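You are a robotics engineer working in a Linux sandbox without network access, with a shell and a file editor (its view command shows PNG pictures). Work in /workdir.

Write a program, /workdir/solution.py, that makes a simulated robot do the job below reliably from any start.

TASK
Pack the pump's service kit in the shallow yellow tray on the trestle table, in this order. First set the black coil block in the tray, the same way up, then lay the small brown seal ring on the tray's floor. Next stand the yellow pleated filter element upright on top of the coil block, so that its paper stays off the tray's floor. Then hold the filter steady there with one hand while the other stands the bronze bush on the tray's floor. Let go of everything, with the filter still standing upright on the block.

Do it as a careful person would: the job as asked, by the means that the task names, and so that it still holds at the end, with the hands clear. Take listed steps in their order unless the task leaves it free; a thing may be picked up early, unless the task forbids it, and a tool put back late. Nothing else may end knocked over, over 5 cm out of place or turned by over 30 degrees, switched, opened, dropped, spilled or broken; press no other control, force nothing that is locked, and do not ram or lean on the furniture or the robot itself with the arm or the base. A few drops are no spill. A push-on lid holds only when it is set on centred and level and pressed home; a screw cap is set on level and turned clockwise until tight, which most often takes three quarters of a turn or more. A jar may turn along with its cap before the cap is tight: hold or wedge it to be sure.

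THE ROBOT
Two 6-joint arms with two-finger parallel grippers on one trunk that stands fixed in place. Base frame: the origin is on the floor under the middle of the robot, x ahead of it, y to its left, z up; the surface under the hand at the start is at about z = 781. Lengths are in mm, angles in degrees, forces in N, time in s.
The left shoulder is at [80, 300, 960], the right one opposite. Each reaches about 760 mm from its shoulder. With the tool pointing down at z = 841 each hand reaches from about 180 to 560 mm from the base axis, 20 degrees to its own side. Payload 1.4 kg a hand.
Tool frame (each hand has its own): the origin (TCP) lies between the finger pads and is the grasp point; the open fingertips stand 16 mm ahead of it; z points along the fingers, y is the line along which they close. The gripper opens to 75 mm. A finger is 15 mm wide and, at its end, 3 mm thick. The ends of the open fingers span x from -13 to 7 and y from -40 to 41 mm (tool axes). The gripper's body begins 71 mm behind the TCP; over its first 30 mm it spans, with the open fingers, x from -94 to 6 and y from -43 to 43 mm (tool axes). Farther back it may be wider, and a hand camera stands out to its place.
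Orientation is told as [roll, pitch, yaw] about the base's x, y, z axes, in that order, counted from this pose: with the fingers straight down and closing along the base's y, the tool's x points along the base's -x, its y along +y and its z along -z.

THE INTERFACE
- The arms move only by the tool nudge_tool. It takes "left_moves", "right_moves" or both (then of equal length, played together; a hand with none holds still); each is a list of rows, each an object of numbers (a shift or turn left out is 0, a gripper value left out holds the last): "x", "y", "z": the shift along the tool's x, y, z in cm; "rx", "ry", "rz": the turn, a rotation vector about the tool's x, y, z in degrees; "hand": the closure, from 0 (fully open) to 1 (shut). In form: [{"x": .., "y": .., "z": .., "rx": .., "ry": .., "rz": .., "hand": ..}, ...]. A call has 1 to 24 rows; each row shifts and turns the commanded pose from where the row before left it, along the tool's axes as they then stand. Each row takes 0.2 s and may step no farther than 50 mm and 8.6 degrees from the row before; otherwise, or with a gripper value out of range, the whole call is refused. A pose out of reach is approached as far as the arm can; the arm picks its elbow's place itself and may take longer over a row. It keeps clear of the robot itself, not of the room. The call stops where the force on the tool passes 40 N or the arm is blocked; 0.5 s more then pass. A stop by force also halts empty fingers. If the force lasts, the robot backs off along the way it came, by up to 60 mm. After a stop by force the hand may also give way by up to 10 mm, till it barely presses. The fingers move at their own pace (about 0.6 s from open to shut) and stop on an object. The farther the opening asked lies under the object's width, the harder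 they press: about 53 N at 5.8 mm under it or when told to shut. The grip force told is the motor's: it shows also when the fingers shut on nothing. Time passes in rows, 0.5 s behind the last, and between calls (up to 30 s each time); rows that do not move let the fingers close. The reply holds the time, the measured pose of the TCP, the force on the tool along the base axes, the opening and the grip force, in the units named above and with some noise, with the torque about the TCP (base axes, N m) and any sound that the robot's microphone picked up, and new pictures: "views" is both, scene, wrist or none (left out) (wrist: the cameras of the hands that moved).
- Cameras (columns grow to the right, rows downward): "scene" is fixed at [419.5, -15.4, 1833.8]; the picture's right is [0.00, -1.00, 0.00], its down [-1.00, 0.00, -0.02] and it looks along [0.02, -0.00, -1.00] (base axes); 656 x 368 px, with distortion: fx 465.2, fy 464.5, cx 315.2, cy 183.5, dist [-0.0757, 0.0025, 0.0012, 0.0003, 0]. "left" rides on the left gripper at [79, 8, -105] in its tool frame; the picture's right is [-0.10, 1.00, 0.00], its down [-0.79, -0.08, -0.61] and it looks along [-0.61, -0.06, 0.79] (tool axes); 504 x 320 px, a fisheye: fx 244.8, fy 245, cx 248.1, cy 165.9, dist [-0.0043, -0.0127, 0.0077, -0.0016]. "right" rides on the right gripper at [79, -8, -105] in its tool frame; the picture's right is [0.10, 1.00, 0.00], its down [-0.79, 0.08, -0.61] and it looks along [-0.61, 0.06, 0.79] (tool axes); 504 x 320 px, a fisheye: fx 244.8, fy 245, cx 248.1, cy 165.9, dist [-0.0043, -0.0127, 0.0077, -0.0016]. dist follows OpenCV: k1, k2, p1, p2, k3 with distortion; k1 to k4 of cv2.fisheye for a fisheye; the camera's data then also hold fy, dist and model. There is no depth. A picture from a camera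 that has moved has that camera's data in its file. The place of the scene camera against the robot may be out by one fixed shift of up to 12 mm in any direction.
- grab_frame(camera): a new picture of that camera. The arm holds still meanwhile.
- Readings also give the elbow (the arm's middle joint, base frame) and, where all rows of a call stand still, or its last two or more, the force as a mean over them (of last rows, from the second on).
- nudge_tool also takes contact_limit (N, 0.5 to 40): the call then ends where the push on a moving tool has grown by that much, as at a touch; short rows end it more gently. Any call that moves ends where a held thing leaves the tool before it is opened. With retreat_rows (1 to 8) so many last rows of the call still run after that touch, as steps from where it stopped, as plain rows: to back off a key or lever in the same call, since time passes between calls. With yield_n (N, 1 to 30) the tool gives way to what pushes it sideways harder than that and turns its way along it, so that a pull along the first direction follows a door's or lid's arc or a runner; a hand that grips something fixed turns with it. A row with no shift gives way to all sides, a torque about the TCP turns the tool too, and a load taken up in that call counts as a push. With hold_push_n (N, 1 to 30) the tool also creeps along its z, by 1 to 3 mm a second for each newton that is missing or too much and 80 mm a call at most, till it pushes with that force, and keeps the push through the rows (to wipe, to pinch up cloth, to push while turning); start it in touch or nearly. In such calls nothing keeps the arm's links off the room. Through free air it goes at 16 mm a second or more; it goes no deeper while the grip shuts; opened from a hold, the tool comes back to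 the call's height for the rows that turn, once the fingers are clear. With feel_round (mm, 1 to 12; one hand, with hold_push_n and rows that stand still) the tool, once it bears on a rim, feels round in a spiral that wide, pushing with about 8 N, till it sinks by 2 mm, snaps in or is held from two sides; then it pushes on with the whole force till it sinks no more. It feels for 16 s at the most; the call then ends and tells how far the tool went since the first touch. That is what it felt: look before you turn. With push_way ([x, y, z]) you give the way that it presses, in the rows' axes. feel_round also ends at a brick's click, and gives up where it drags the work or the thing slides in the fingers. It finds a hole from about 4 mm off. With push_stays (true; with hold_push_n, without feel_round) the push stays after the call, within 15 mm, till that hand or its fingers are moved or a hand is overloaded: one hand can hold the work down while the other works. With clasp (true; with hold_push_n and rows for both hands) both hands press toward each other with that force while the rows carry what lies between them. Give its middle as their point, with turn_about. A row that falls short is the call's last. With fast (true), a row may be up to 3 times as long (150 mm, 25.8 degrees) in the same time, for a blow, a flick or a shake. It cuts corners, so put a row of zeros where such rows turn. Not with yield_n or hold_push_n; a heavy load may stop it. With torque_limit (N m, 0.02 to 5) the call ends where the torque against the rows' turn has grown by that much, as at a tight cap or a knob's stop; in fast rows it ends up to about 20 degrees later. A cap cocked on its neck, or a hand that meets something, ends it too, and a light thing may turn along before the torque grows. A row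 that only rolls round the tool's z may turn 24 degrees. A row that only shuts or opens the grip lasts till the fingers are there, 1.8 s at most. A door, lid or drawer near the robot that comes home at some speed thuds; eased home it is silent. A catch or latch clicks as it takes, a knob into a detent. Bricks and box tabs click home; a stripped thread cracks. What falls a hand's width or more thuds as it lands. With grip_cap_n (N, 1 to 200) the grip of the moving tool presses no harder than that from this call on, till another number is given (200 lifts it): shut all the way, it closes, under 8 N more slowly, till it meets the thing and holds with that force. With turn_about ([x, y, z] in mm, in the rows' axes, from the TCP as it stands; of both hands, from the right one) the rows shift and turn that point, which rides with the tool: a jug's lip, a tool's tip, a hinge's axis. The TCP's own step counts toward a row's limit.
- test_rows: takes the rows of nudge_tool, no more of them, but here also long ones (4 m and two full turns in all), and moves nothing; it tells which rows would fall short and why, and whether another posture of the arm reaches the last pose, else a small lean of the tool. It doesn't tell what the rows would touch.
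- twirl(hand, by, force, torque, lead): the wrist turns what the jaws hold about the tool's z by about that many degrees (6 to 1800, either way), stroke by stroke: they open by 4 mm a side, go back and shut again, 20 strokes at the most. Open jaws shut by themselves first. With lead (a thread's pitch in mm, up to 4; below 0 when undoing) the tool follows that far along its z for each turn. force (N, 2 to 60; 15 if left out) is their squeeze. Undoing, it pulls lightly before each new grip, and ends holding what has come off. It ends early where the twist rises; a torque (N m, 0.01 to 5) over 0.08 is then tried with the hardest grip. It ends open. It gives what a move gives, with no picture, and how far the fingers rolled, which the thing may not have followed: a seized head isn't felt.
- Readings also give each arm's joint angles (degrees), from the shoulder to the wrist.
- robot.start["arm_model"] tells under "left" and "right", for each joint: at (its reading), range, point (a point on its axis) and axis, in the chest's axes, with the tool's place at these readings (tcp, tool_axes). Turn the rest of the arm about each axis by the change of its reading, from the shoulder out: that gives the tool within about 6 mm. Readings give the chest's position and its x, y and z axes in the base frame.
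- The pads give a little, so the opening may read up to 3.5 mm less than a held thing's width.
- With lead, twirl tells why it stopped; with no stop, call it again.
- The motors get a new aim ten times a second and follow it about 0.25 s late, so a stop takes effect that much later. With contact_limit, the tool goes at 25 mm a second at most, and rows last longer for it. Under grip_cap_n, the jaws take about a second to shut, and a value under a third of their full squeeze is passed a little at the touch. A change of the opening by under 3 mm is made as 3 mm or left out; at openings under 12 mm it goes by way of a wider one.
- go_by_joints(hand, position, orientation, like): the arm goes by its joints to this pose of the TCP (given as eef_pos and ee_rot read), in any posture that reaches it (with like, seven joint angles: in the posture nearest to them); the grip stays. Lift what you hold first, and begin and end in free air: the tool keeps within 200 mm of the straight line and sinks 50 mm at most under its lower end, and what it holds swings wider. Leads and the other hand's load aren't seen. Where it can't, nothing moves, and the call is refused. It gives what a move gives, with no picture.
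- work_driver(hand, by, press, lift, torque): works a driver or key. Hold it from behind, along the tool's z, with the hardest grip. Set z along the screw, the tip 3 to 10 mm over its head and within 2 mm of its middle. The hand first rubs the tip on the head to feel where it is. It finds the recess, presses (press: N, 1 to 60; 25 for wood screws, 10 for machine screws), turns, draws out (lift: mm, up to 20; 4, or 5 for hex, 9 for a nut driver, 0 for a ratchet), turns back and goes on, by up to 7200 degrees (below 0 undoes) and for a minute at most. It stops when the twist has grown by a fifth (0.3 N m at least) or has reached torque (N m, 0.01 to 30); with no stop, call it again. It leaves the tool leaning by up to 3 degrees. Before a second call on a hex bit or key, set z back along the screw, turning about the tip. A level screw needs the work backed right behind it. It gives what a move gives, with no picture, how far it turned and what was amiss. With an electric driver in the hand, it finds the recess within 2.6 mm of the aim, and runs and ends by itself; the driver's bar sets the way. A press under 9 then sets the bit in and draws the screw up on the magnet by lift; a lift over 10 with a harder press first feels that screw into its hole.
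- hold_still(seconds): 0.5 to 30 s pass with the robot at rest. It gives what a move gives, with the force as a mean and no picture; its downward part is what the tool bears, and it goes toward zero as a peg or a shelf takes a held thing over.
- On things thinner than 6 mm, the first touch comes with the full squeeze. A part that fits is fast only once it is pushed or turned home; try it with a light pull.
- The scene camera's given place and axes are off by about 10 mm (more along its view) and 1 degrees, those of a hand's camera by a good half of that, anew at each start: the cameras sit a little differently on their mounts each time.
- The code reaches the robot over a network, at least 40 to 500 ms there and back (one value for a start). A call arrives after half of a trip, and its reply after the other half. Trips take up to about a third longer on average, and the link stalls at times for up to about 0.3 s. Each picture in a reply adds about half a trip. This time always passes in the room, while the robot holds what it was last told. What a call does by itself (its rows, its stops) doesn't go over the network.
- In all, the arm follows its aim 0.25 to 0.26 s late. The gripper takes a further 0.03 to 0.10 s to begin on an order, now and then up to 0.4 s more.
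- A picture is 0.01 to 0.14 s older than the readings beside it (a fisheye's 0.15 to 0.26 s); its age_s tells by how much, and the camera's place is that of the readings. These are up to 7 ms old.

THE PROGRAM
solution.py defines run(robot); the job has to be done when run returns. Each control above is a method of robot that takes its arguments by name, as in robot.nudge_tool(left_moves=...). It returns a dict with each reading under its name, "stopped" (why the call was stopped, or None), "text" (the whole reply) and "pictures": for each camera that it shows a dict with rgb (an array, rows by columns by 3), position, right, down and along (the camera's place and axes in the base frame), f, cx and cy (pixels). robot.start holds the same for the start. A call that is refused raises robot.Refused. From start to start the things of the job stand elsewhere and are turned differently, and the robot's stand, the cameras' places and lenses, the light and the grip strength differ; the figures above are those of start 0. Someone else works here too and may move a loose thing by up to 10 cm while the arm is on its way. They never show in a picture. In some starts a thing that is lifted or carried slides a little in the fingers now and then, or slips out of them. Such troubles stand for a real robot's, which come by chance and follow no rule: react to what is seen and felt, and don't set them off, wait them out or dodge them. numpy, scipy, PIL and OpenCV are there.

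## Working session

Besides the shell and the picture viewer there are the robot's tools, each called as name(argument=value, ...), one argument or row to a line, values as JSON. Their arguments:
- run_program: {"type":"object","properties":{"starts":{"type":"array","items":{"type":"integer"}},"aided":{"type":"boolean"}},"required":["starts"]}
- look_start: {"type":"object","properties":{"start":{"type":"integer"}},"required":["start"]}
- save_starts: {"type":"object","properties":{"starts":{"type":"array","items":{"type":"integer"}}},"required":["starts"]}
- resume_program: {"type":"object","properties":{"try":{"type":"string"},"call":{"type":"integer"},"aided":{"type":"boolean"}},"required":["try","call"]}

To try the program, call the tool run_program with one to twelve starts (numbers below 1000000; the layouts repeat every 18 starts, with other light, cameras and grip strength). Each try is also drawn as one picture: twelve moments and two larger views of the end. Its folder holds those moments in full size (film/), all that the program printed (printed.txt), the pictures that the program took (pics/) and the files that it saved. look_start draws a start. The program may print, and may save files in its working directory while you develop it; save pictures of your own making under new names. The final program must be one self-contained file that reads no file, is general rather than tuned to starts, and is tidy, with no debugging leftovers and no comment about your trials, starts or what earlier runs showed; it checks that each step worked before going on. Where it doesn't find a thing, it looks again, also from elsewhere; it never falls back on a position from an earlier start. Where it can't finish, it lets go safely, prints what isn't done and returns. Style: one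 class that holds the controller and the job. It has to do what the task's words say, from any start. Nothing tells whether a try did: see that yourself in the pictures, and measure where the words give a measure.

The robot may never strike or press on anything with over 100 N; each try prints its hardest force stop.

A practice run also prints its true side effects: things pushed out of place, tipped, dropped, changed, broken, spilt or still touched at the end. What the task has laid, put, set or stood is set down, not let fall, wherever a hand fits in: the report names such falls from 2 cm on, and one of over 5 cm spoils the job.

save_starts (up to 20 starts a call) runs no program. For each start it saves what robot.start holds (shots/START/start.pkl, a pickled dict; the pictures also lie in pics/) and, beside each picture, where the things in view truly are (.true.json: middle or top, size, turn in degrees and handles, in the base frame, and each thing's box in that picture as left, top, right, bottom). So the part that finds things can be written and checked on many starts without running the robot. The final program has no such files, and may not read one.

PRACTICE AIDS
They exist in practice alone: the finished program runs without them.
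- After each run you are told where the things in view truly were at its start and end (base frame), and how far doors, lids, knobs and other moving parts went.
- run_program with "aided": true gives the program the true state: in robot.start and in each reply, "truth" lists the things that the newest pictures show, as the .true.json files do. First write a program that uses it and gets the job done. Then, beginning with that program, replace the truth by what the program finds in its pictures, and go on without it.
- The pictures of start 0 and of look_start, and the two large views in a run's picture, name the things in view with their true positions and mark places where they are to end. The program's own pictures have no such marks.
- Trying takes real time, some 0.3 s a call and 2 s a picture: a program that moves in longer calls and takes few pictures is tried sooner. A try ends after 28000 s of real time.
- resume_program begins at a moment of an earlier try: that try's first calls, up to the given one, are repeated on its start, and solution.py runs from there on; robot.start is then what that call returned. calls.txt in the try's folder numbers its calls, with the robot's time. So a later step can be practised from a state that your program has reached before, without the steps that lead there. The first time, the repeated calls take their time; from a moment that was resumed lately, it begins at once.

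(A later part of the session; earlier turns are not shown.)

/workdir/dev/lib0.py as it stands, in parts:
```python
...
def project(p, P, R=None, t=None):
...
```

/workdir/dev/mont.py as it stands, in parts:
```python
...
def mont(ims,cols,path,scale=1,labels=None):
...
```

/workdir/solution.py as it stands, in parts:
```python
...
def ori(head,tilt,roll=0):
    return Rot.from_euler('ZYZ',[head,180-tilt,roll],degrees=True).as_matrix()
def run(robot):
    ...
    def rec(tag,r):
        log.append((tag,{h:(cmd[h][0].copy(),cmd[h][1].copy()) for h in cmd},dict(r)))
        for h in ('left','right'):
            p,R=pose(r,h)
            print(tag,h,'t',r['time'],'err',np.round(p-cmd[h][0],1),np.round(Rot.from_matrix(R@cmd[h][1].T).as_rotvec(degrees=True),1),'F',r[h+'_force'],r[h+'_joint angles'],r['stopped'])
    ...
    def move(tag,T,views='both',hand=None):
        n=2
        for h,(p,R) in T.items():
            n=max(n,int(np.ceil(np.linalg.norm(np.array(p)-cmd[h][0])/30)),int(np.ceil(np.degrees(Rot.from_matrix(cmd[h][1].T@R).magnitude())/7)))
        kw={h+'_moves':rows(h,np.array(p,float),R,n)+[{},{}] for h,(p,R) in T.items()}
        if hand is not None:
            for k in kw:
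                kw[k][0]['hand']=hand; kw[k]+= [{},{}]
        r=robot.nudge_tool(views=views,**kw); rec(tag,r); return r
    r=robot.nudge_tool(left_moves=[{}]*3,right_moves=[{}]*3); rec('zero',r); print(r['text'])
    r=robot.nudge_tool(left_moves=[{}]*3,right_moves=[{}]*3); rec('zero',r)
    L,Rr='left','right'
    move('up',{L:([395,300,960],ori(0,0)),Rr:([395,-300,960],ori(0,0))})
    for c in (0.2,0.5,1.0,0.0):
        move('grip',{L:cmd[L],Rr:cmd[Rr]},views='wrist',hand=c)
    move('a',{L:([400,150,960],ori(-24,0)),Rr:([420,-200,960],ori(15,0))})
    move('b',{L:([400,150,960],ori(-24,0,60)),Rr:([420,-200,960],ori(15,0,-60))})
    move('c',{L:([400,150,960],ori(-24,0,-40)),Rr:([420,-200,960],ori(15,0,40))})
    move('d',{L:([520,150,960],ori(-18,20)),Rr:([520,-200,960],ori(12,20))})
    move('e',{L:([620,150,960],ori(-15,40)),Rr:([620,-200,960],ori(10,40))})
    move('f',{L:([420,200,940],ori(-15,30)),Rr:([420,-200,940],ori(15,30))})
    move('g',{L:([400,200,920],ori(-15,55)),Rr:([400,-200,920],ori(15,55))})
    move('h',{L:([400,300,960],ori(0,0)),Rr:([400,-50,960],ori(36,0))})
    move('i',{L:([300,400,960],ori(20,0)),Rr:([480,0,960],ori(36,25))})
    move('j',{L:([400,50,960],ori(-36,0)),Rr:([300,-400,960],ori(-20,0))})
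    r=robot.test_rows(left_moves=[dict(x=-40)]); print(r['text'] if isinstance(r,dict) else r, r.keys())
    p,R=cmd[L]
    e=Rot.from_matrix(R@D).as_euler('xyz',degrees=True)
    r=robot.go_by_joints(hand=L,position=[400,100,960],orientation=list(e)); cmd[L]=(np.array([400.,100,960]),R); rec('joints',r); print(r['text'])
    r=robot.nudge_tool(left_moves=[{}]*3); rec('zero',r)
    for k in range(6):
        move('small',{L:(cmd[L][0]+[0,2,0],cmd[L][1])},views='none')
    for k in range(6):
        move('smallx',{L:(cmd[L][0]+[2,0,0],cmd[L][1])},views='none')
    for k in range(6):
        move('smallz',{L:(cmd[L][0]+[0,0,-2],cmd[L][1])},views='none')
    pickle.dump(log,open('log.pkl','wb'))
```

```bash
cd /workdir/dev; cat > trk.py <<'E'
import numpy as np, cv2, pickle
from scipy.spatial import ConvexHull
from scipy.spatial.transform import Rotation as Rot
from lib0 import project
np.set_printoptions(precision=1,suppress=True,linewidth=200)
def frame(R=np.eye(3),t=(0,0,0)):
    T=np.eye(4);T[:3,:3]=R;T[:3,3]=t;return T
def twist(v): return frame(cv2.Rodrigues(np.array(v[3:6],float))[0],v[:3])
def untwist(T): return np.r_[T[:3,3],Rot.from_matrix(T[:3,:3]).as_rotvec()]
inv=np.linalg.inv
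def apply(T,P): return P@T[:3,:3].T+T[:3,3]
def proj(p,C): return project(p,C,np.eye(3),np.zeros(3))
def circ(r,z,n=40,c=(0,0)):
    a=np.arange(n)*2*np.pi/n; return np.stack([c[0]+r*np.cos(a),c[1]+r*np.sin(a),np.full(n,float(z))],1)
def box(x,y,z0,z1): return np.array([[a*x,b*y,z] for a in(-1,1) for b in(-1,1) for z in(z0,z1)],float)
def shape(parts,marks,step):
    hulls=[];E=[]
    for k,V in enumerate(parts):
        H=ConvexHull(V); hulls.append(np.unique(H.equations.round(5),axis=0))
        for f,(s,nb) in enumerate(zip(H.simplices,H.neighbors)):
            for j in range(3):
                n1,n2=H.equations[f,:3],H.equations[nb[j],:3]
                if nb[j]<f or n1@n2>0.9999: continue
                a,b=V[s[(j+1)%3]],V[s[(j+2)%3]]; n=max(1,round(np.linalg.norm(b-a)/step))
                for i in range(n): E.append(np.r_[a+(b-a)*(i+.5)/n,(b-a)/n,n1,n2,n1@n2<0.9,k])
    for k,V in enumerate(marks):
        for a,b in zip(V,np.roll(V,-1,0)): E.append(np.r_[(a+b)/2,b-a,0,0,1,0,0,1,1,len(parts)+k])
    E=np.array(E)
    return dict(hulls=hulls,P=E[:,:3],T=E[:,3:6],n1=E[:,6:9],n2=E[:,9:12],crease=E[:,12]>0,part=E[:,13].astype(int))
def tube(r,z0,z1): return np.vstack([circ(r,z0),circ(r,z1)])
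def chamf(c,cb=None):
    return np.vstack([box(65-c,30-c,0,65),box(65,30-c,c,65-c),box(65-c,30,c,65-c)])
DIM=dict(rim_o=4.,rim_h=5.,rim_i=4.,rim_z=45.,ch=7.,stud=40.,stud_r=3.5,stud_z=66.,sleeve=18.,bore=12.5,fl=4.,cap=4.,paper=30.,hole=12.,ring_i=17.,ring_r=26.)
def shapes(d):
    rect=lambda x,y,z: np.vstack([np.linspace(a,b,20,endpoint=False) for a,b in zip([[x,y,z],[-x,y,z],[-x,-y,z],[x,-y,z]],[[-x,y,z],[-x,-y,z],[x,-y,z],[x,y,z]])])
    return {
    'kit tray':shape([box(150,100,0,d['rim_z']-1),box(150+d['rim_o'],100+d['rim_o'],d['rim_z']-d['rim_h'],d['rim_z'])],[],8),
    'coil block':shape([chamf(d['ch'])],[circ(d['stud_r'],d['stud_z'],10,(s*d['stud'],0)) for s in(-1,1)],4),
    'large bronze bush':shape([tube(22,0,d['fl']),tube(d['sleeve'],1,34)],[circ(d['bore'],34,30)],3),
    'filter element':shape([tube(31,0,d['cap']),tube(31,120-d['cap'],120),tube(d['paper'],1,119)],[circ(d['hole'],120,20)],5),
    'small shaft seal':shape([tube(d['ring_r'],0,10)],[],4)}
def blocked(hulls,P,c,grow):
    out=np.zeros(len(P),bool)
    for H in hulls:
        a=P@H[:,:3].T+H[:,3]-grow; b=H[:,:3]@c+H[:,3]-grow
        t=a/np.where(np.abs(a-b)<1e-9,1e-9,a-b)
        t0=np.where(a>0,np.where(b>0,2,t),0).max(1); t1=np.where(b>0,np.where(a>0,-1,t),1).min(1)
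        out|=t0<t1
    return out
def finger_parts(op):
    out=[]
    for s in(-1,1):
        sec=lambda z,x0,y0,y1: [[x,s*(op/2+y),z] for x in(x0,6) for y in(y0,y1)]
        out.append(np.array(sec(16,0,0,1.5)+sec(-13,-22,0,6)));out.append(np.array(sec(-13,-22,0,6)+sec(-50,-52,1,23)+sec(-68,-66,1,23)))
    out.append(np.array([[x,y,z] for x in(-94,6) for y in(-45,45) for z in(-68,-140)],float))
    out.append(np.array([[x,op/2+y,z] for x in(-5,6) for y in(-34,23) for z in(-60,-72)],float))
    return out
def hull_eq(V): return np.unique(ConvexHull(V).equations.round(5),axis=0)
def visible(sh,T,p,occl):
    "T: object in camera. occl: list of (hulls,T,grow)"
    c=inv(T)[:3,3]; v=c-sh['P']
    f1=(v*sh['n1']).sum(1)>0; f2=(v*sh['n2']).sum(1)>0
    k=np.flatnonzero((f1!=f2)|(f1&f2&sh['crease']))
    k=k[~blocked(sh['hulls'],sh['P'][k],c,-0.15)]
    C=apply(T,sh['P'][k]); u=proj(p,C)
    h,w=p['rgb'].shape[:2]
    ok=(C[:,2]>10)&(u[:,0]>3)&(u[:,0]<w-4)&(u[:,1]>3)&(u[:,1]<h-4)
    if p['model']=='fisheye': ok&=np.hypot(u[:,0]-p['cx'],u[:,1]-p['cy'])<250
    for hulls,To,g in occl:
        Ti=inv(To); ok&=~blocked(hulls,apply(Ti,C),Ti[:3,3],g)
    k=k[ok];u=u[ok]
    t=proj(p,apply(T,sh['P'][k]+sh['T'][k]))-u; l=np.linalg.norm(t,axis=1)+1e-9
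    return k,u,np.stack([-t[:,1],t[:,0]],1)/l[:,None],np.minimum(l/3,1),(f1!=f2)[k]
def prep(p):
    if 'img' not in p:
        im=np.sqrt(p['rgb'].astype(np.float32)*128+200); p['img']=im
        g=cv2.GaussianBlur(im,(0,0),0.8)
        p['gx']=cv2.Sobel(g,cv2.CV_32F,1,0)/8; p['gy']=cv2.Sobel(g,cv2.CV_32F,0,1)/8
def sample(im,u):
    u=u.astype(np.float32); s=u.shape[:-1]
    return cv2.remap(im,u.reshape(s[0],-1,2),None,cv2.INTER_LINEAR,borderMode=cv2.BORDER_REPLICATE).reshape(s+(-1,))
def strength(p,u,n):
    return np.linalg.norm(sample(p['gx'],u)*n[...,:1]+sample(p['gy'],u)*n[...,1:],axis=-1)
def search(p,u,n,S):
    s=np.arange(-S-1,S+1.01,0.5)
    m=strength(p,u[:,None]+s[None,:,None]*n[:,None],n[:,None])
    pk=(m[:,1:-1]>=m[:,:-2])&(m[:,1:-1]>m[:,2:])
    sc=np.where(pk,np.sqrt(m[:,1:-1])*np.exp(-.5*(s[1:-1]/S*1.3)**2),0)
    j=sc.argmax(1)+1;i=np.arange(len(u))
    a,b,c=m[i,j-1],m[i,j],m[i,j+1]
    d=s[j]+0.5*0.5*(a-c)/np.minimum(a-2*b+c,-1e-6)
    w=np.where(sc.max(1)>0,np.clip((b-1.5)/4,0,1),0)
    return np.clip(d,-S-1,S+1),w
def jac(p,C,n):
    u=proj(p,C); g=np.stack([((proj(p,C+0.01*e)-u)*n).sum(1)/0.01 for e in np.eye(3)],1)
    return np.hstack([g,np.cross(C,g)])
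def campose(p): return frame(Rot.from_matrix(np.array([p['right'],p['down'],p['along']]).T).as_matrix(),p['position'])
def toolpose(r,h): return frame(Rot.from_euler('xyz',r[h+'_ee_rot'],degrees=True).as_matrix()@np.diag([-1.,1,-1]),r[h+'_eef_pos'])
def truthpose(th): 
    return frame(Rot.from_euler('z',th['yaw'],degrees=True).as_matrix(),[th['centre'][0],th['centre'][1],th['foot_top_z'][0]])
def gather(p,Tc,objs,SH,hand):
    out=[]
    for name,To in objs.items():
        oc=[(SH[m]['hulls'],inv(Tc)@Tm,1.5) for m,Tm in objs.items() if m!=name and not(m=='kit tray' and False)]+hand
        k,u,n,w,sil=visible(SH[name],inv(Tc)@To,p,oc)
        if name=='kit tray': k,u,n,w=k[sil],u[sil],n[sil],w[sil]
        if len(k): out.append((name,k,apply(inv(Tc)@To,SH[name]['P'][k]),u,n,w))
    return out
def fitcam(p,Tc,objs,SH,hand,coarse=True,pivot=(0,0,0),rng=7):
    prep(p)
    G=gather(p,Tc,objs,SH,hand)
    if not G: return Tc,0,None,[]
    if coarse:
        C=np.vstack([g[2] for g in G]);n=np.vstack([g[4] for g in G]);w=np.hstack([g[5]/np.sqrt(g[5].sum()+5) for g in G]);u=np.vstack([g[3] for g in G])
        Tp=frame(t=pivot)
        a=np.radians(np.arange(-rng,rng+.1,0.5)); grid=np.stack(np.meshgrid(a,a,a[::2]),-1).reshape(-1,3)
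        sub=np.random.default_rng(0).permutation(len(C))[:300];C,n,w=C[sub],n[sub],w[sub]
        Rs=Rot.from_rotvec(grid).as_matrix()
        U=proj(p,np.einsum('gij,nj->gni',Rs,C-pivot)+pivot)
        g2=dict(gx=cv2.GaussianBlur(p['gx'],(0,0),1),gy=cv2.GaussianBlur(p['gy'],(0,0),1))
        m=strength(g2,U,n[None]); sc=(m/(m+4))@w
        Tc=Tc@inv(Tp@frame(Rs[sc.argmax()])@inv(Tp))
    T0=Tc
    for S in(6,5,4,3,3,2,2,2):
        G=gather(p,Tc,objs,SH,hand)
        if not G: return Tc,0,None,[]
        C=np.vstack([g[2] for g in G]);n=np.vstack([g[4] for g in G]);w0=np.hstack([g[5] for g in G]);u=np.vstack([g[3] for g in G])
        d,w=search(p,u,n,S); J=jac(p,C,n); x=np.zeros(6)
        pr=np.diag(1/np.r_[[10]*3,[0.05]*3]**2)
        for it in range(4):
            r=d-J@x; ww=w*w0/(1+(r/(S/4))**2)**2
            H=J.T@(J*ww[:,None]); x=np.linalg.solve(H+pr,J.T@(ww*d)-pr@untwist(inv(Tc)@T0))
        Tc=Tc@inv(twist(x))
    return Tc,ww.sum()/w0.sum(),H,G
E
cat > st1.py <<'E'
from trk import *; from mont import mont
import sys
SH=shapes(DIM); ims=[];lab=[]
for run in sys.argv[1:]:
  L=pickle.load(open(f'../runs/{run}/log.pkl','rb'))
  for cam in['left','right']:
    for tag,c,r in L:
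        if cam not in r['pictures'] or tag=='grip': continue
        p=r['pictures'][cam]; Tc=campose(p); Tt=toolpose(r,cam)
        objs={t['name']:truthpose(t) for t in r['truth'] if t['name'] in SH}
        hand=[([hull_eq(V) for V in finger_parts(r[cam+'_opening'])],inv(Tc)@Tt,6)]
        T,q,H,G=fitcam(p,Tc,objs,SH,hand,pivot=np.array([0,0,60.]))
        if H is None: continue
        e=untwist(inv(Tt)@T@inv(Tc)@Tt); sd=np.sqrt(np.diag(inv(H+1e-6*np.eye(6))))
        print(run,cam,tag,'q%.2f'%q,e[:3],np.degrees(e[3:]),'sd',sd[:3],np.degrees(sd[3:]),r[cam+'_joint angles'])
        im=cv2.resize(p['rgb'],None,fx=1,fy=1)
        for g in G:
            for u in g[3]: im[int(round(u[1])),int(round(u[0]))]=(0,255,0)
        ims.append(im);lab.append((cam,tag))
mont(ims[:20],4,'a.png',labels=lab)
E
time python3 st1.py 002_start0 002_start7
```

```text
002_start0 left up q0.44 [-2.7 -2.7  0.9] [-2.3 -4.8  2.1] sd [1.3 1.  1.6] [0.2 0.3 0.1] [0.1, 24.7, 0.0, 80.4, 76.0, 90.1, -0.2]
002_start0 left a q0.38 [-7.4 -8.7  1.6] [-2.3 -4.6  2. ] sd [1.1 1.1 0.6] [0.2 0.2 0.1] [23.8, 32.6, 0.0, 66.8, 80.4, 89.8, -0.3]
002_start0 left b q0.39 [-11.4  -0.5  -2. ] [-4.8 -1.4  2.4] sd [1.5 2.  0.9] [0.3 0.3 0.1] [29.1, 28.5, 0.0, 74.3, 77.8, 89.9, -54.4]
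002_start0 left c q0.38 [-3.  -8.1  1.5] [ 0.8 -4.5  2.4] sd [0.6 0.9 0.5] [0.2 0.1 0.1] [20.1, 31.7, 0.0, 69.7, 79.4, 89.9, 35.5]
002_start0 left d q0.32 [-5.2 -7.5 -4.2] [-1.5 -5.2  2. ] sd [0.6 0.6 0.5] [0.1 0.1 0.1] [18.4, 40.2, 0.0, 54.0, 66.0, 90.4, 0.4]
002_start0 left e q0.37 [ -7.6  -5.  -12.8] [-0.5 -5.7  3. ] sd [1.3 1.  1.4] [0.3 0.3 0.2] [15.3, 44.7, 0.0, 51.7, 42.8, 90.1, 0.2]
002_start0 left f q0.37 [-7.3 -3.7 -6.3] [-1.3 -5.5  2.1] sd [0.7 0.6 0.6] [0.1 0.1 0.1] [15.4, 5.8, 0.0, 110.1, 33.7, 90.2, 0.4]
002_start0 left g q0.28 [-8.1 -4.6 -6.2] [-1.3 -6.2  1.6] sd [0.9 0.9 0.9] [0.1 0.1 0.1] [16.8, -12.1, 0.0, 145.1, -7.8, 91.4, 1.0]
002_start0 left h q0.41 [-4.3 -6.6  1.1] [-1.9 -6.3  2.7] sd [1.2 1.  1.5] [0.2 0.2 0.1] [0.1, 24.4, 0.0, 79.2, 76.5, 89.8, 0.5]
002_start0 left i q0.40 [-2.5  4.   0.7] [-2.4 -5.4  2.1] sd [1.7 2.1 2.2] [0.3 0.2 0.2] [-22.1, 7.3, 0.0, 101.5, 71.3, 90.2, -2.0]
002_start0 left j q0.39 [-9.4 -9.   0.2] [-1.7 -4.3  2. ] sd [1.  0.8 0.6] [0.1 0.2 0.1] [34.5, 43.4, 0.0, 48.6, 87.5, 90.0, 1.9]
002_start0 right up q0.32 [-0.9  3.7 -3.5] [-1.  -1.1  0.8] sd [1.3 1.7 0.7] [0.3 0.2 0.1] [0.0, 24.7, 0.0, 80.7, 75.8, 90.0, -0.2]
002_start0 right a q0.41 [-1.8  3.2 -0.1] [-0.9 -1.3  0.8] sd [1.  1.3 0.5] [0.3 0.1 0.1] [15.1, 33.1, 0.0, 66.1, 80.5, 89.8, 0.4]
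002_start0 right b q0.39 [-6.8  3.5  0.2] [-0.  -0.6  0.5] sd [0.9 1.8 1.2] [0.3 0.2 0.1] [20.8, 28.8, 0.0, 73.7, 77.9, 89.9, -54.0]
002_start0 right c q0.35 [-4.7  2.7  4.1] [-1.8  0.7  0. ] sd [0.8 1.1 0.8] [0.2 0.2 0.1] [11.7, 32.0, 0.0, 68.9, 79.8, 90.0, 36.3]
002_start0 right d q0.34 [-7.   1.5 -2.7] [-0.2  0.  -0.1] sd [0.6 0.8 0.4] [0.1 0.1 0.1] [12.3, 36.5, 0.0, 60.3, 63.2, 90.6, 0.7]
002_start0 right e q0.48 [-6.  -0.4  2.1] [-1.9 -0.1 -0.1] sd [0.7 0.9 0.8] [0.2 0.1 0.1] [10.3, 41.3, 0.0, 58.7, 40.2, 90.2, 0.3]
002_start0 right f q0.31 [-3.7  2.7 -1.5] [-0.7 -0.7  0.1] sd [0.6 0.7 0.4] [0.1 0.1 0.1] [15.3, 5.7, 0.0, 110.1, 34.0, 90.2, 0.3]
002_start0 right g q0.34 [-2.6  3.3 -1.9] [-0.7 -0.9 -0.4] sd [0.7 0.5 0.5] [0.1 0.1 0.1] [16.7, -11.9, 0.0, 144.9, -7.6, 91.4, 1.0]
002_start0 right h q0.36 [-5.3  1.6 10.3] [-0.4 -2.1  0.5] sd [0.5 0.8 0.6] [0.2 0.1 0.1] [35.7, 45.2, 0.0, 45.6, 87.1, 90.6, 0.5]
002_start0 right i q0.39 [-4.9  2.   6.9] [-1.3  0.5 -0.6] sd [0.5 0.7 0.4] [0.2 0.1 0.1] [35.3, 42.5, 0.0, 52.9, 58.8, 90.3, 0.0]
002_start0 right j q0.38 [-7.2 10.   3.3] [-2.8 -1.1 -0.2] sd [1.2 1.6 1.7] [0.2 0.2 0.1] [-23.9, 5.7, 0.0, 105.1, 68.1, 88.4, -3.2]
002_start7 left up q0.43 [ 10.8   9.3 -10.9] [-3.5  1.4  5.5] sd [1.  1.  0.9] [0.2 0.2 0.1] [0.2, 24.5, 0.0, 80.7, 75.8, 90.3, -0.1]
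002_start7 left a q0.42 [ 7.  13.3 -4.8] [-3.   1.6  5.2] sd [0.7 0.8 0.6] [0.2 0.1 0.1] [23.8, 32.5, 0.0, 66.7, 80.3, 89.9, 0.2]
002_start7 left b q0.24 [4.9 3.6 8.1] [-3.4  1.2  3.2] sd [1.  1.1 0.9] [0.2 0.2 0.1] [29.0, 28.8, 0.0, 73.7, 78.3, 89.9, -54.3]
002_start7 left c q0.28 [5.8 0.9 2.6] [-4.8 -0.3  5.4] sd [0.6 1.3 0.7] [0.3 0.1 0.1] [19.9, 31.3, 0.0, 69.9, 79.5, 90.0, 35.5]
002_start7 left d q0.35 [ 9.4  8.4 -6.1] [-3.3  1.9  5.7] sd [0.7 0.7 0.5] [0.1 0.1 0.1] [18.3, 40.4, 0.0, 53.6, 66.0, 90.3, 0.1]
002_start7 left e q0.44 [11.   8.3  1.9] [-2.2  2.2  5.7] sd [1.3 1.8 0.9] [0.4 0.2 0.1] [15.1, 44.6, 0.0, 52.6, 42.5, 90.1, 0.1]
002_start7 left f q0.17 [ 4.4  2.9 -9. ] [-4.3  2.5  5. ] sd [0.9 0.7 0.7] [0.1 0.2 0.1] [15.5, 6.0, 0.0, 109.8, 34.4, 90.1, 0.0]
002_start7 left g q0.21 [1.9 2.6 8.1] [-3.7  2.7  5.3] sd [0.7 0.4 0.7] [0.1 0.1 0.1] [16.7, -11.9, 0.0, 145.2, -7.9, 91.1, 1.0]
002_start7 left h q0.42 [11.1  9.  -9.6] [-3.2  1.4  5.5] sd [0.9 1.  0.9] [0.2 0.2 0.1] [0.2, 24.2, 0.0, 79.5, 76.0, 89.8, 0.2]
002_start7 left i q0.37 [ 5.1  3.2 -7.7] [-3.1  1.2  6.1] sd [1.9 2.4 1.9] [0.2 0.2 0.2] [-22.2, 7.6, 0.0, 101.4, 71.5, 90.0, -2.1]
002_start7 left j q0.21 [ 4.   0.8 -0.9] [-6.8  1.6  4.1] sd [1.2 1.1 0.4] [0.2 0.2 0.1] [34.5, 43.8, 0.0, 48.0, 86.4, 89.8, 1.7]
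002_start7 right up q0.47 [ 0.1 -3.7  4.5] [ 2.1  0.3 -2.3] sd [0.8 1.4 1. ] [0.2 0.2 0.1] [0.1, 24.7, 0.0, 80.7, 75.7, 90.2, -0.1]
002_start7 right a q0.46 [-0.8 -5.3  6.1] [ 2.1  0.3 -2.1] sd [0.6 1.  0.4] [0.2 0.1 0.1] [15.4, 32.8, 0.0, 66.4, 80.3, 90.0, 0.5]
002_start7 right b q0.63 [ 1.6 -0.6  4.1] [ 3.2  1.8 -1.7] sd [2.2 2.4 0.7] [0.4 0.4 0.2] [20.9, 29.3, 0.0, 72.9, 78.4, 90.1, -53.7]
002_start7 right c q0.48 [ 1.  -4.6  7.6] [ 1.5 -1.1 -2.4] sd [0.9 0.6 0.5] [0.1 0.2 0.1] [11.8, 32.0, 0.0, 68.9, 79.9, 90.1, 36.3]
002_start7 right d q0.41 [-1.4 -3.1  0.3] [ 3.1  0.9 -2.7] sd [0.9 0.8 0.6] [0.1 0.2 0.1] [12.2, 36.5, 0.0, 60.0, 63.3, 90.4, 0.4]
002_start7 right e q0.51 [ 3.4 -2.7 -2. ] [ 2.3  0.8 -2.4] sd [3.1 1.3 3.1] [0.6 0.5 0.5] [10.3, 40.9, 0.0, 58.6, 40.1, 90.2, 0.2]
002_start7 right f q0.43 [ 2.8 -4.9  6.2] [ 1.9  0.5 -1.8] sd [0.8 1.  0.6] [0.2 0.2 0.1] [15.4, 6.1, 0.0, 109.9, 33.9, 90.1, 0.1]
002_start7 right g q0.38 [ 1.8 -5.1  7.2] [ 1.4 -0.  -2.3] sd [0.7 0.7 0.4] [0.1 0.1 0.1] [17.0, -11.9, 0.0, 145.3, -8.1, 91.8, 1.0]
002_start7 right h q0.29 [ 0.7 -3.7  2.2] [ 3.8  1.4 -1.2] sd [0.6 0.9 0.3] [0.2 0.1 0.1] [35.8, 45.6, 0.0, 44.7, 87.5, 90.4, 0.7]
002_start7 right i q0.28 [5.5 0.5 1.5] [ 3.4  0.4 -2.7] sd [0.8 0.6 0.6] [0.2 0.2 0.1] [35.4, 42.9, 0.0, 52.7, 58.8, 90.1, -0.1]
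002_start7 right j q0.54 [ 3.7 -3.1  8.2] [ 0.9  0.6 -2.3] sd [0.9 1.3 2.2] [0.2 0.3 0.2] [-23.6, 5.3, 0.0, 105.5, 67.7, 88.7, -2.8]
real	0m43.140s
user	0m39.854s
sys	0m9.683s
```

View /workdir/dev/a.png

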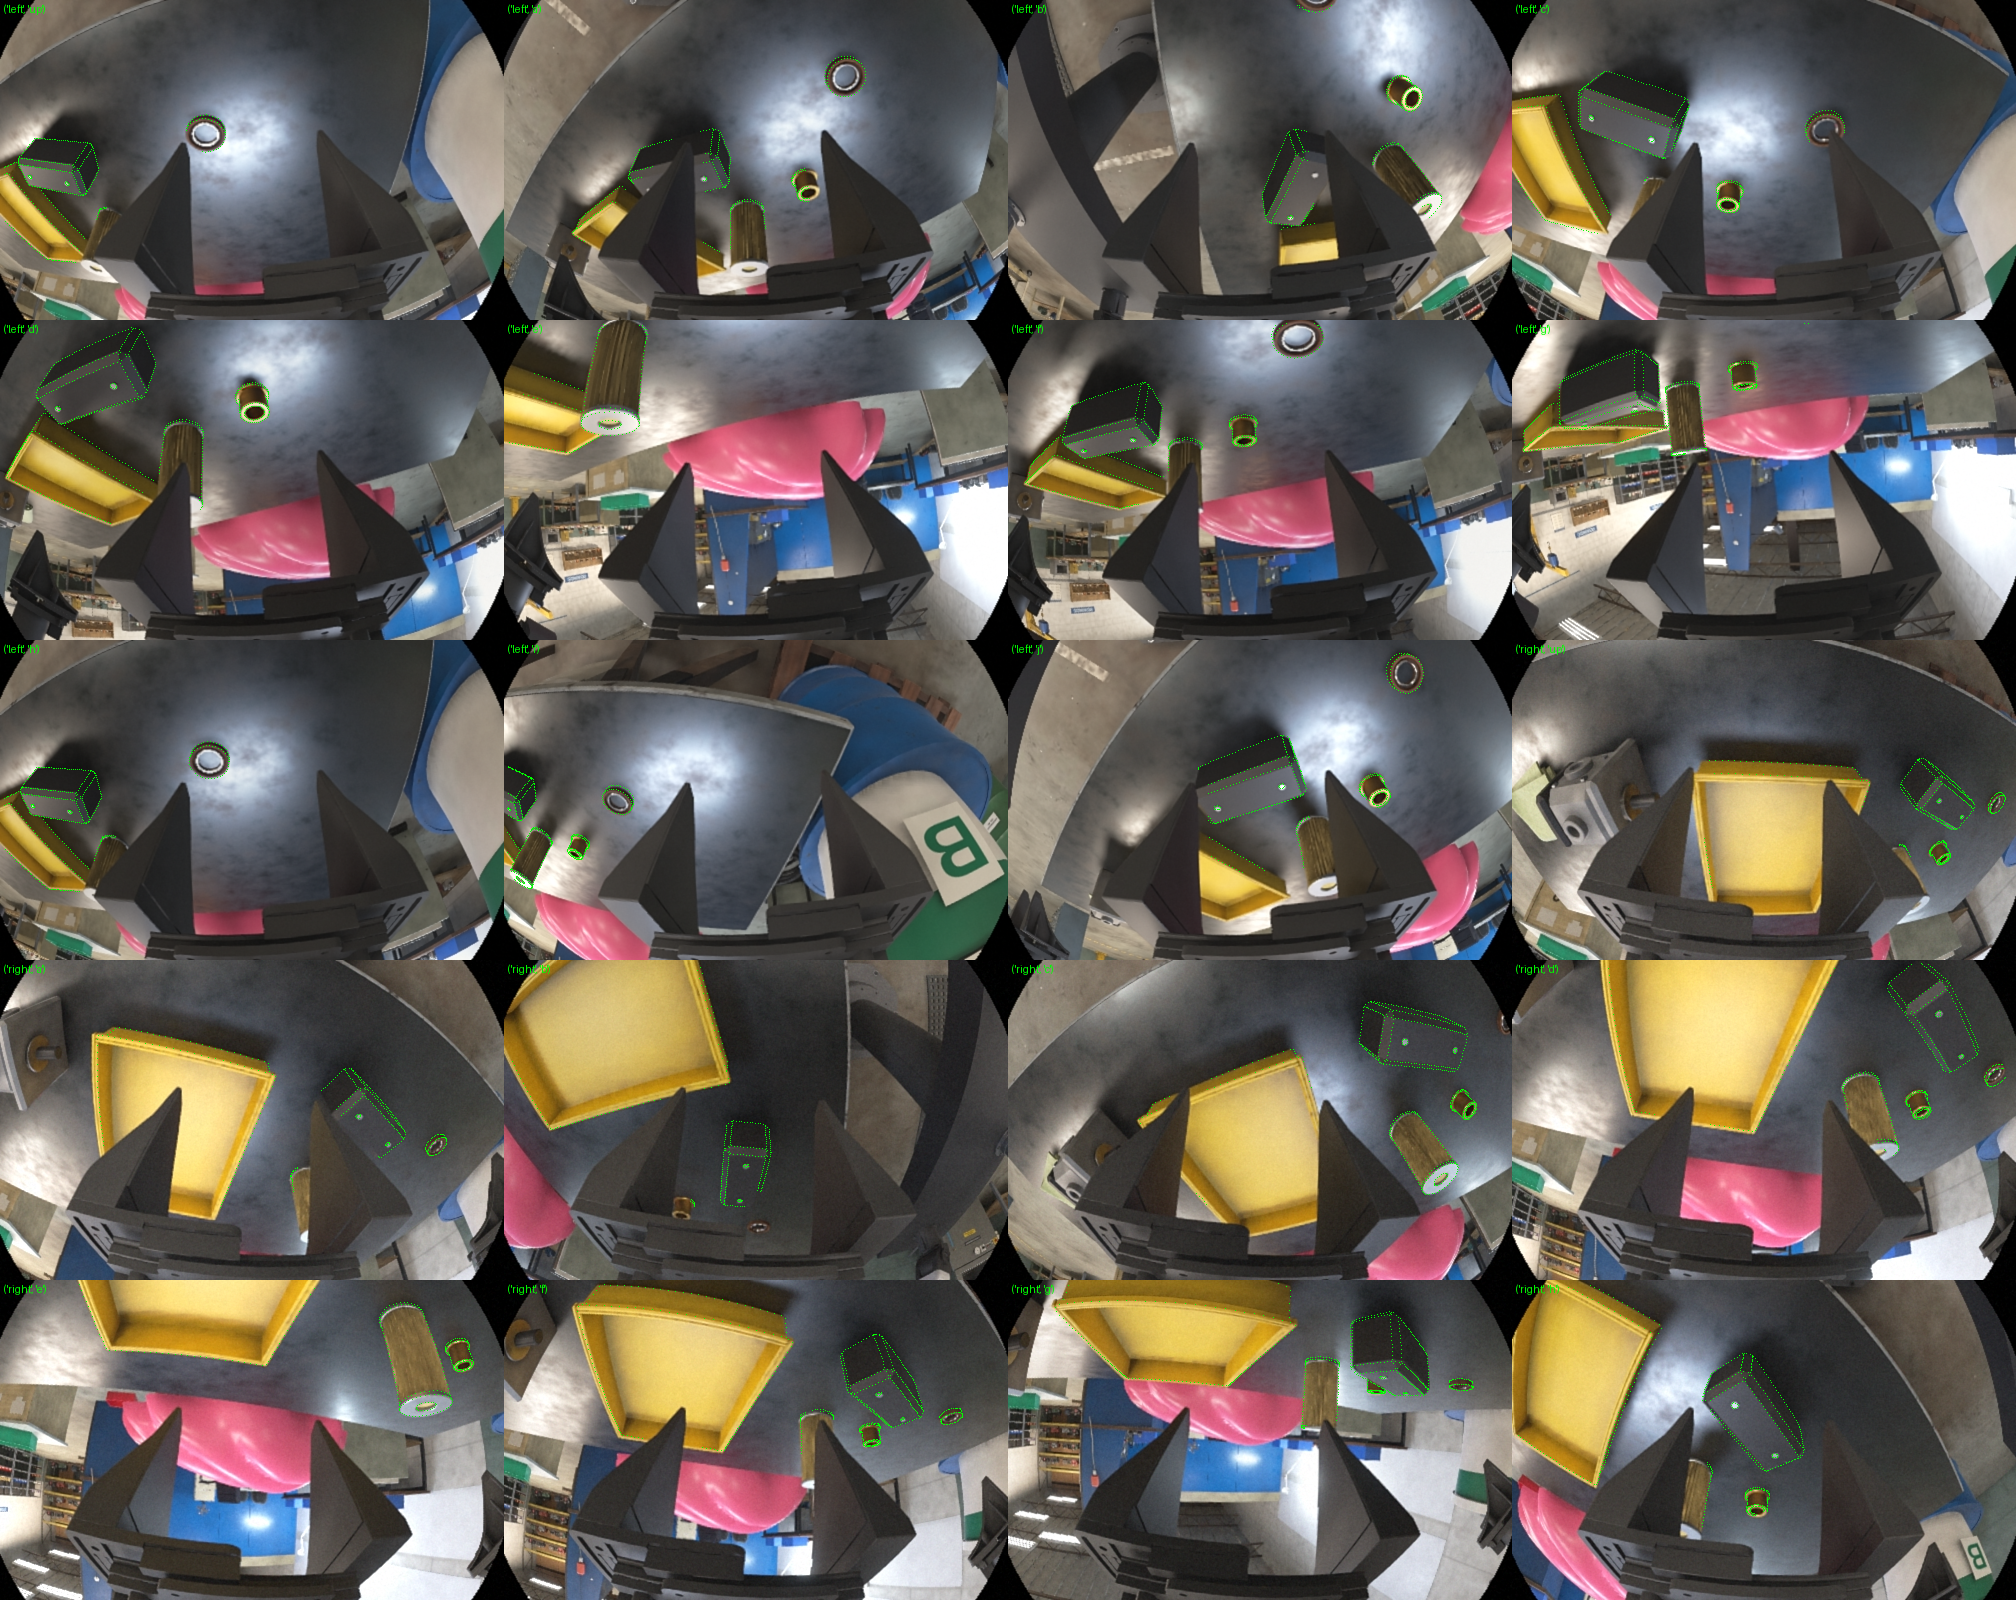

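```bash
cd /workdir/dev; cat > st2.py <<'E'
from trk import *; from mont import mont
import sys
D=dict(DIM); 
data=[]
for run in sys.argv[1:]:
  L=pickle.load(open(f'../runs/{run}/log.pkl','rb'))
  for cam in['left','right']:
    for tag,c,r in L:
        if cam not in r['pictures'] or tag=='grip': continue
        p=r['pictures'][cam]; Tc=campose(p); Tt=toolpose(r,cam)
        SH=shapes(D)
        objs={t['name']:truthpose(t) for t in r['truth'] if t['name'] in SH}
        hand=[([hull_eq(V) for V in finger_parts(r[cam+'_opening'])],inv(Tc)@Tt,6)]
        T,q,H,G=fitcam(p,Tc,objs,SH,hand,pivot=np.array([0,0,60.]))
        if q>0.25: data.append([p,T,objs,hand])
own=dict(rim_o='kit tray',rim_z='kit tray',rim_h='kit tray',ch='coil block',stud='coil block',stud_r='coil block',stud_z='coil block',sleeve='large bronze bush',bore='large bronze bush',fl='large bronze bush',cap='filter element',paper='filter element',hole='filter element',ring_r='small shaft seal')
for it in range(3):
    for k,name in own.items():
        vals=D[k]+np.arange(-3,3.1,1)*(1 if it==0 else .4); sc=[]
        for v in vals:
            sh=shapes({**D,k:v})[name]; a=b=0
            for p,T,objs,hand in data:
                if name not in objs: continue
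                kk,u,n,w,sil=visible(sh,inv(T)@objs[name],p,hand)
                if name=='kit tray': u,n,w=u[sil],n[sil],w[sil]
                if len(u)==0: continue
                m=strength(p,u[None],n[None])[0]; a+=(w*m/(m+15)).sum(); b+=w.sum()
            sc.append(a/b)
        D[k]=vals[np.argmax(sc)]; print(k,round(D[k],1),np.round(np.array(sc)*1000))
    SH=shapes(D); qs=[]
    for d in data:
        d[1],q,H,G=fitcam(d[0],d[1],d[2],SH,d[3],coarse=False); qs.append(q)
    print(np.mean(qs))
print(D)
E
time python3 st2.py 002_start0 002_start7
```

```text
rim_o 4.0 [419. 457. 497. 506. 486. 445. 398.]
rim_z 45.0 [438. 469. 494. 506. 504. 487. 460.]
rim_h 4.0 [506. 511. 511. 506. 498. 488. 479.]
ch 8.0 [201. 233. 269. 296. 302. 283. 248.]
stud 40.0 [297. 300. 301. 302. 301. 299. 297.]
stud_r 4.5 [295. 296. 299. 302. 303. 301. 294.]
stud_z 67.0 [294. 294. 299. 303. 305. 305. 301.]
sleeve 18.0 [448. 462. 474. 474. 463. 441. 416.]
bore 11.5 [470. 476. 478. 474. 465. 451. 445.]
fl 2.0 [471. 480. 479. 478. 475. 474. 473.]
cap 2.0 [444. 453. 449. 443. 435. 429. 424.]
paper 30.0 [402. 423. 443. 453. 447. 417. 372.]
hole 12.0 [449. 451. 452. 453. 451. 448. 443.]
ring_r 26.0 [364. 375. 416. 427. 394. 337. 286.]
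0.46492675001755013
rim_o 4.0 [494. 506. 512. 514. 512. 504. 492.]
rim_z 45.4 [501. 508. 512. 514. 514. 512. 507.]
rim_h 3.2 [515. 515. 515. 514. 512. 510. 509.]
ch 8.0 [307. 317. 324. 326. 323. 315. 304.]
stud 40.0 [325. 325. 326. 326. 326. 325. 324.]
stud_r 4.5 [323. 325. 325. 326. 326. 324. 322.]
stud_z 67.0 [323. 325. 326. 326. 326. 325. 324.]
sleeve 18.0 [484. 489. 492. 492. 490. 485. 478.]
bore 11.5 [490. 491. 492. 492. 492. 491. 488.]
fl 1.2 [479. 493. 493. 492. 491. 489. 486.]
cap 1.6 [458. 464. 465. 464. 462. 460. 456.]
paper 30.0 [451. 458. 462. 465. 464. 460. 452.]
hole 11.6 [464. 465. 465. 465. 464. 463. 461.]
ring_r 25.6 [425. 435. 437. 434. 425. 412. 392.]
0.47746929162195056
rim_o 4.0 [499. 513. 522. 525. 524. 517. 505.]
rim_z 45.4 [515. 521. 524. 525. 522. 517. 509.]
rim_h 3.2 [519. 522. 524. 525. 525. 524. 521.]
ch 8.0 [307. 318. 324. 326. 323. 316. 304.]
stud 40.0 [325. 326. 326. 326. 326. 325. 324.]
stud_r 4.5 [324. 325. 326. 326. 326. 325. 322.]
stud_z 67.0 [324. 325. 326. 326. 326. 326. 325.]
sleeve 18.0 [485. 489. 492. 492. 490. 485. 477.]
bore 11.5 [490. 491. 492. 492. 491. 490. 488.]Traceback (most recent call last):
  File "/workdir/dev/st2.py", line 21, in <module>
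    sh=shapes({**D,k:v})[name]; a=b=0
       ~~~~~~^^^^^^^^^^^
  File "/workdir/dev/trk.py", line 39, in shapes
    'large bronze bush':shape([tube(22,0,d['fl']),tube(d['sleeve'],1,34)],[circ(d['bore'],34,30)],3),
                        ~~~~~^^^^^^^^^^^^^^^^^^^^^^^^^^^^^^^^^^^^^^^^^^^^^^^^^^^^^^^^^^^^^^^^^^^^^^^
  File "/workdir/dev/trk.py", line 19, in shape
    H=ConvexHull(V); hulls.append(np.unique(H.equations.round(5),axis=0))
  File "scipy/spatial/_qhull.pyx", line 2492, in scipy.spatial._qhull.ConvexHull.__init__
  File "scipy/spatial/_qhull.pyx", line 356, in scipy.spatial._qhull._Qhull.__init__
scipy.spatial._qhull.QhullError: QH6154 Qhull precision error: Initial simplex is flat (facet 1 is coplanar with the interior point)

While executing:  | qhull i Qt
Options selected for Qhull 2020.2.r 2020/08/31:
  run-id 774357344  incidence  Qtriangulate  _pre-merge  _zero-centrum
  _max-width 44  Error-roundoff 3.1e-14  _one-merge 2.1e-13
  _near-inside 1.1e-12  Visible-distance 6.1e-14  U-max-coplanar 6.1e-14
  Width-outside 1.2e-13  _wide-facet 3.7e-13  _maxoutside 2.4e-13

The input to qhull appears to be less than 3 dimensional, or a
computation has overflowed.

Qhull could not construct a clearly convex simplex from points:
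- p41(v4):    22   3.4 -2.2e-16
- p30(v3): -4e-15   -22     0
- p0(v2):    22     0     0
- p20(v1):   -22 2.7e-15     0

The center point is coplanar with a facet, or a vertex is coplanar
with a neighboring facet.  The maximum round off error for
computing distances is 3.1e-14.  The center point, facets and distances
to the center point are as follows:

center point    5.432    -4.64 -5.551e-17

facet p30 p0 p20 distance= 5.6e-17
facet p41 p0 p20 distance= 3.5e-16
facet p41 p30 p20 distance= 5.2e-17
facet p41 p30 p0 distance= 6.6e-16

These points either have a maximum or minimum x-coordinate, or
they maximize the determinant for k coordinates.  Trial points
are first selected from points that maximize a coordinate.

The min and max coordinates for each dimension are:
  0:       -22        22  difference=   44
  1:       -22        22  difference=   44
  2:  -2.22e-16         0  difference= 2.22e-16

If the input should be full dimensional, you have several options that
may determine an initial simplex:
  - use 'QJ'  to joggle the input and make it full dimensional
  - use 'QbB' to scale the points to the unit cube
  - use 'QR0' to randomly rotate the input for different maximum points
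  - use 'Qs'  to search all points for the initial simplex
  - use 'En'  to specify a maximum roundoff error less than 3.1e-14.
  - trace execution with 'T3' to see the determinant for each point.

If the input is lower dimensional:
  - use 'QJ' to joggle the input and make it full dimensional
  - use 'Qbk:0Bk:0' to delete coordinate k from the input.  You should
    pick the coordinate with the least range.  The hull will have the
    correct topology.
  - determine the flat containing the points, rotate the points
    into a coordinate plane, and delete the other coordinates.
  - add one or more points to make the input full dimensional.


real	1m25.883s
user	1m20.392s
sys	0m12.237s
```

```bash
cd /workdir/dev; sed -i 's/^DIM=.*/DIM=dict(rim_o=4.,rim_h=4.,rim_i=4.,rim_z=45.3,ch=8.,stud=40.,stud_r=4.,stud_z=66.7,sleeve=18.,bore=11.8,fl=4.,cap=3.,paper=30.,hole=11.8,ring_i=17.,ring_r=25.7)/' trk.py
cd /workdir; python3 - <<'E'
s=open('solution.py').read()
a=s.index("    r=robot.nudge_tool(left_moves=[{}]*3,right_moves=[{}]*3); rec('zero',r); print"); b=s.index("    pickle.dump")
s=s[:a]+'''    L,Rr='left','right'
    move('up',{L:([395,300,960],ori(0,0)),Rr:([395,-300,960],ori(0,0))})
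    rng=np.random.default_rng(1)
    for h,sg in((L,1),(Rr,-1)):
        for k,(rad,hd,tilt,roll,yaw) in enumerate([(380,-25,0,0,0),(380,-25,0,50,0),(400,-35,0,95,0),(380,-15,0,-50,0),(380,-30,0,-90,0),(450,-25,15,0,0),(450,-25,20,0,30),(450,-25,20,0,-30),(520,-30,25,0,0),(570,-30,35,0,0),(450,-30,35,0,0),(350,-30,35,0,0),(280,-30,10,0,0),(320,-10,10,0,-30),(420,-40,10,0,0),(380,-25,0,0,0)]):
            hd*=sg
            p=[60+rad*np.cos(np.radians(hd)),sg*300+rad*np.sin(np.radians(hd)),955]
            move(h+str(k),{h:(p,ori(hd+yaw*sg,tilt,roll*sg))},views='wrist')
        move('back',{h:([350,sg*400,960],ori(0,0))})
'''+s[b:]
open('solution.py','w').write(s)
E
```

```text
(no output)
```

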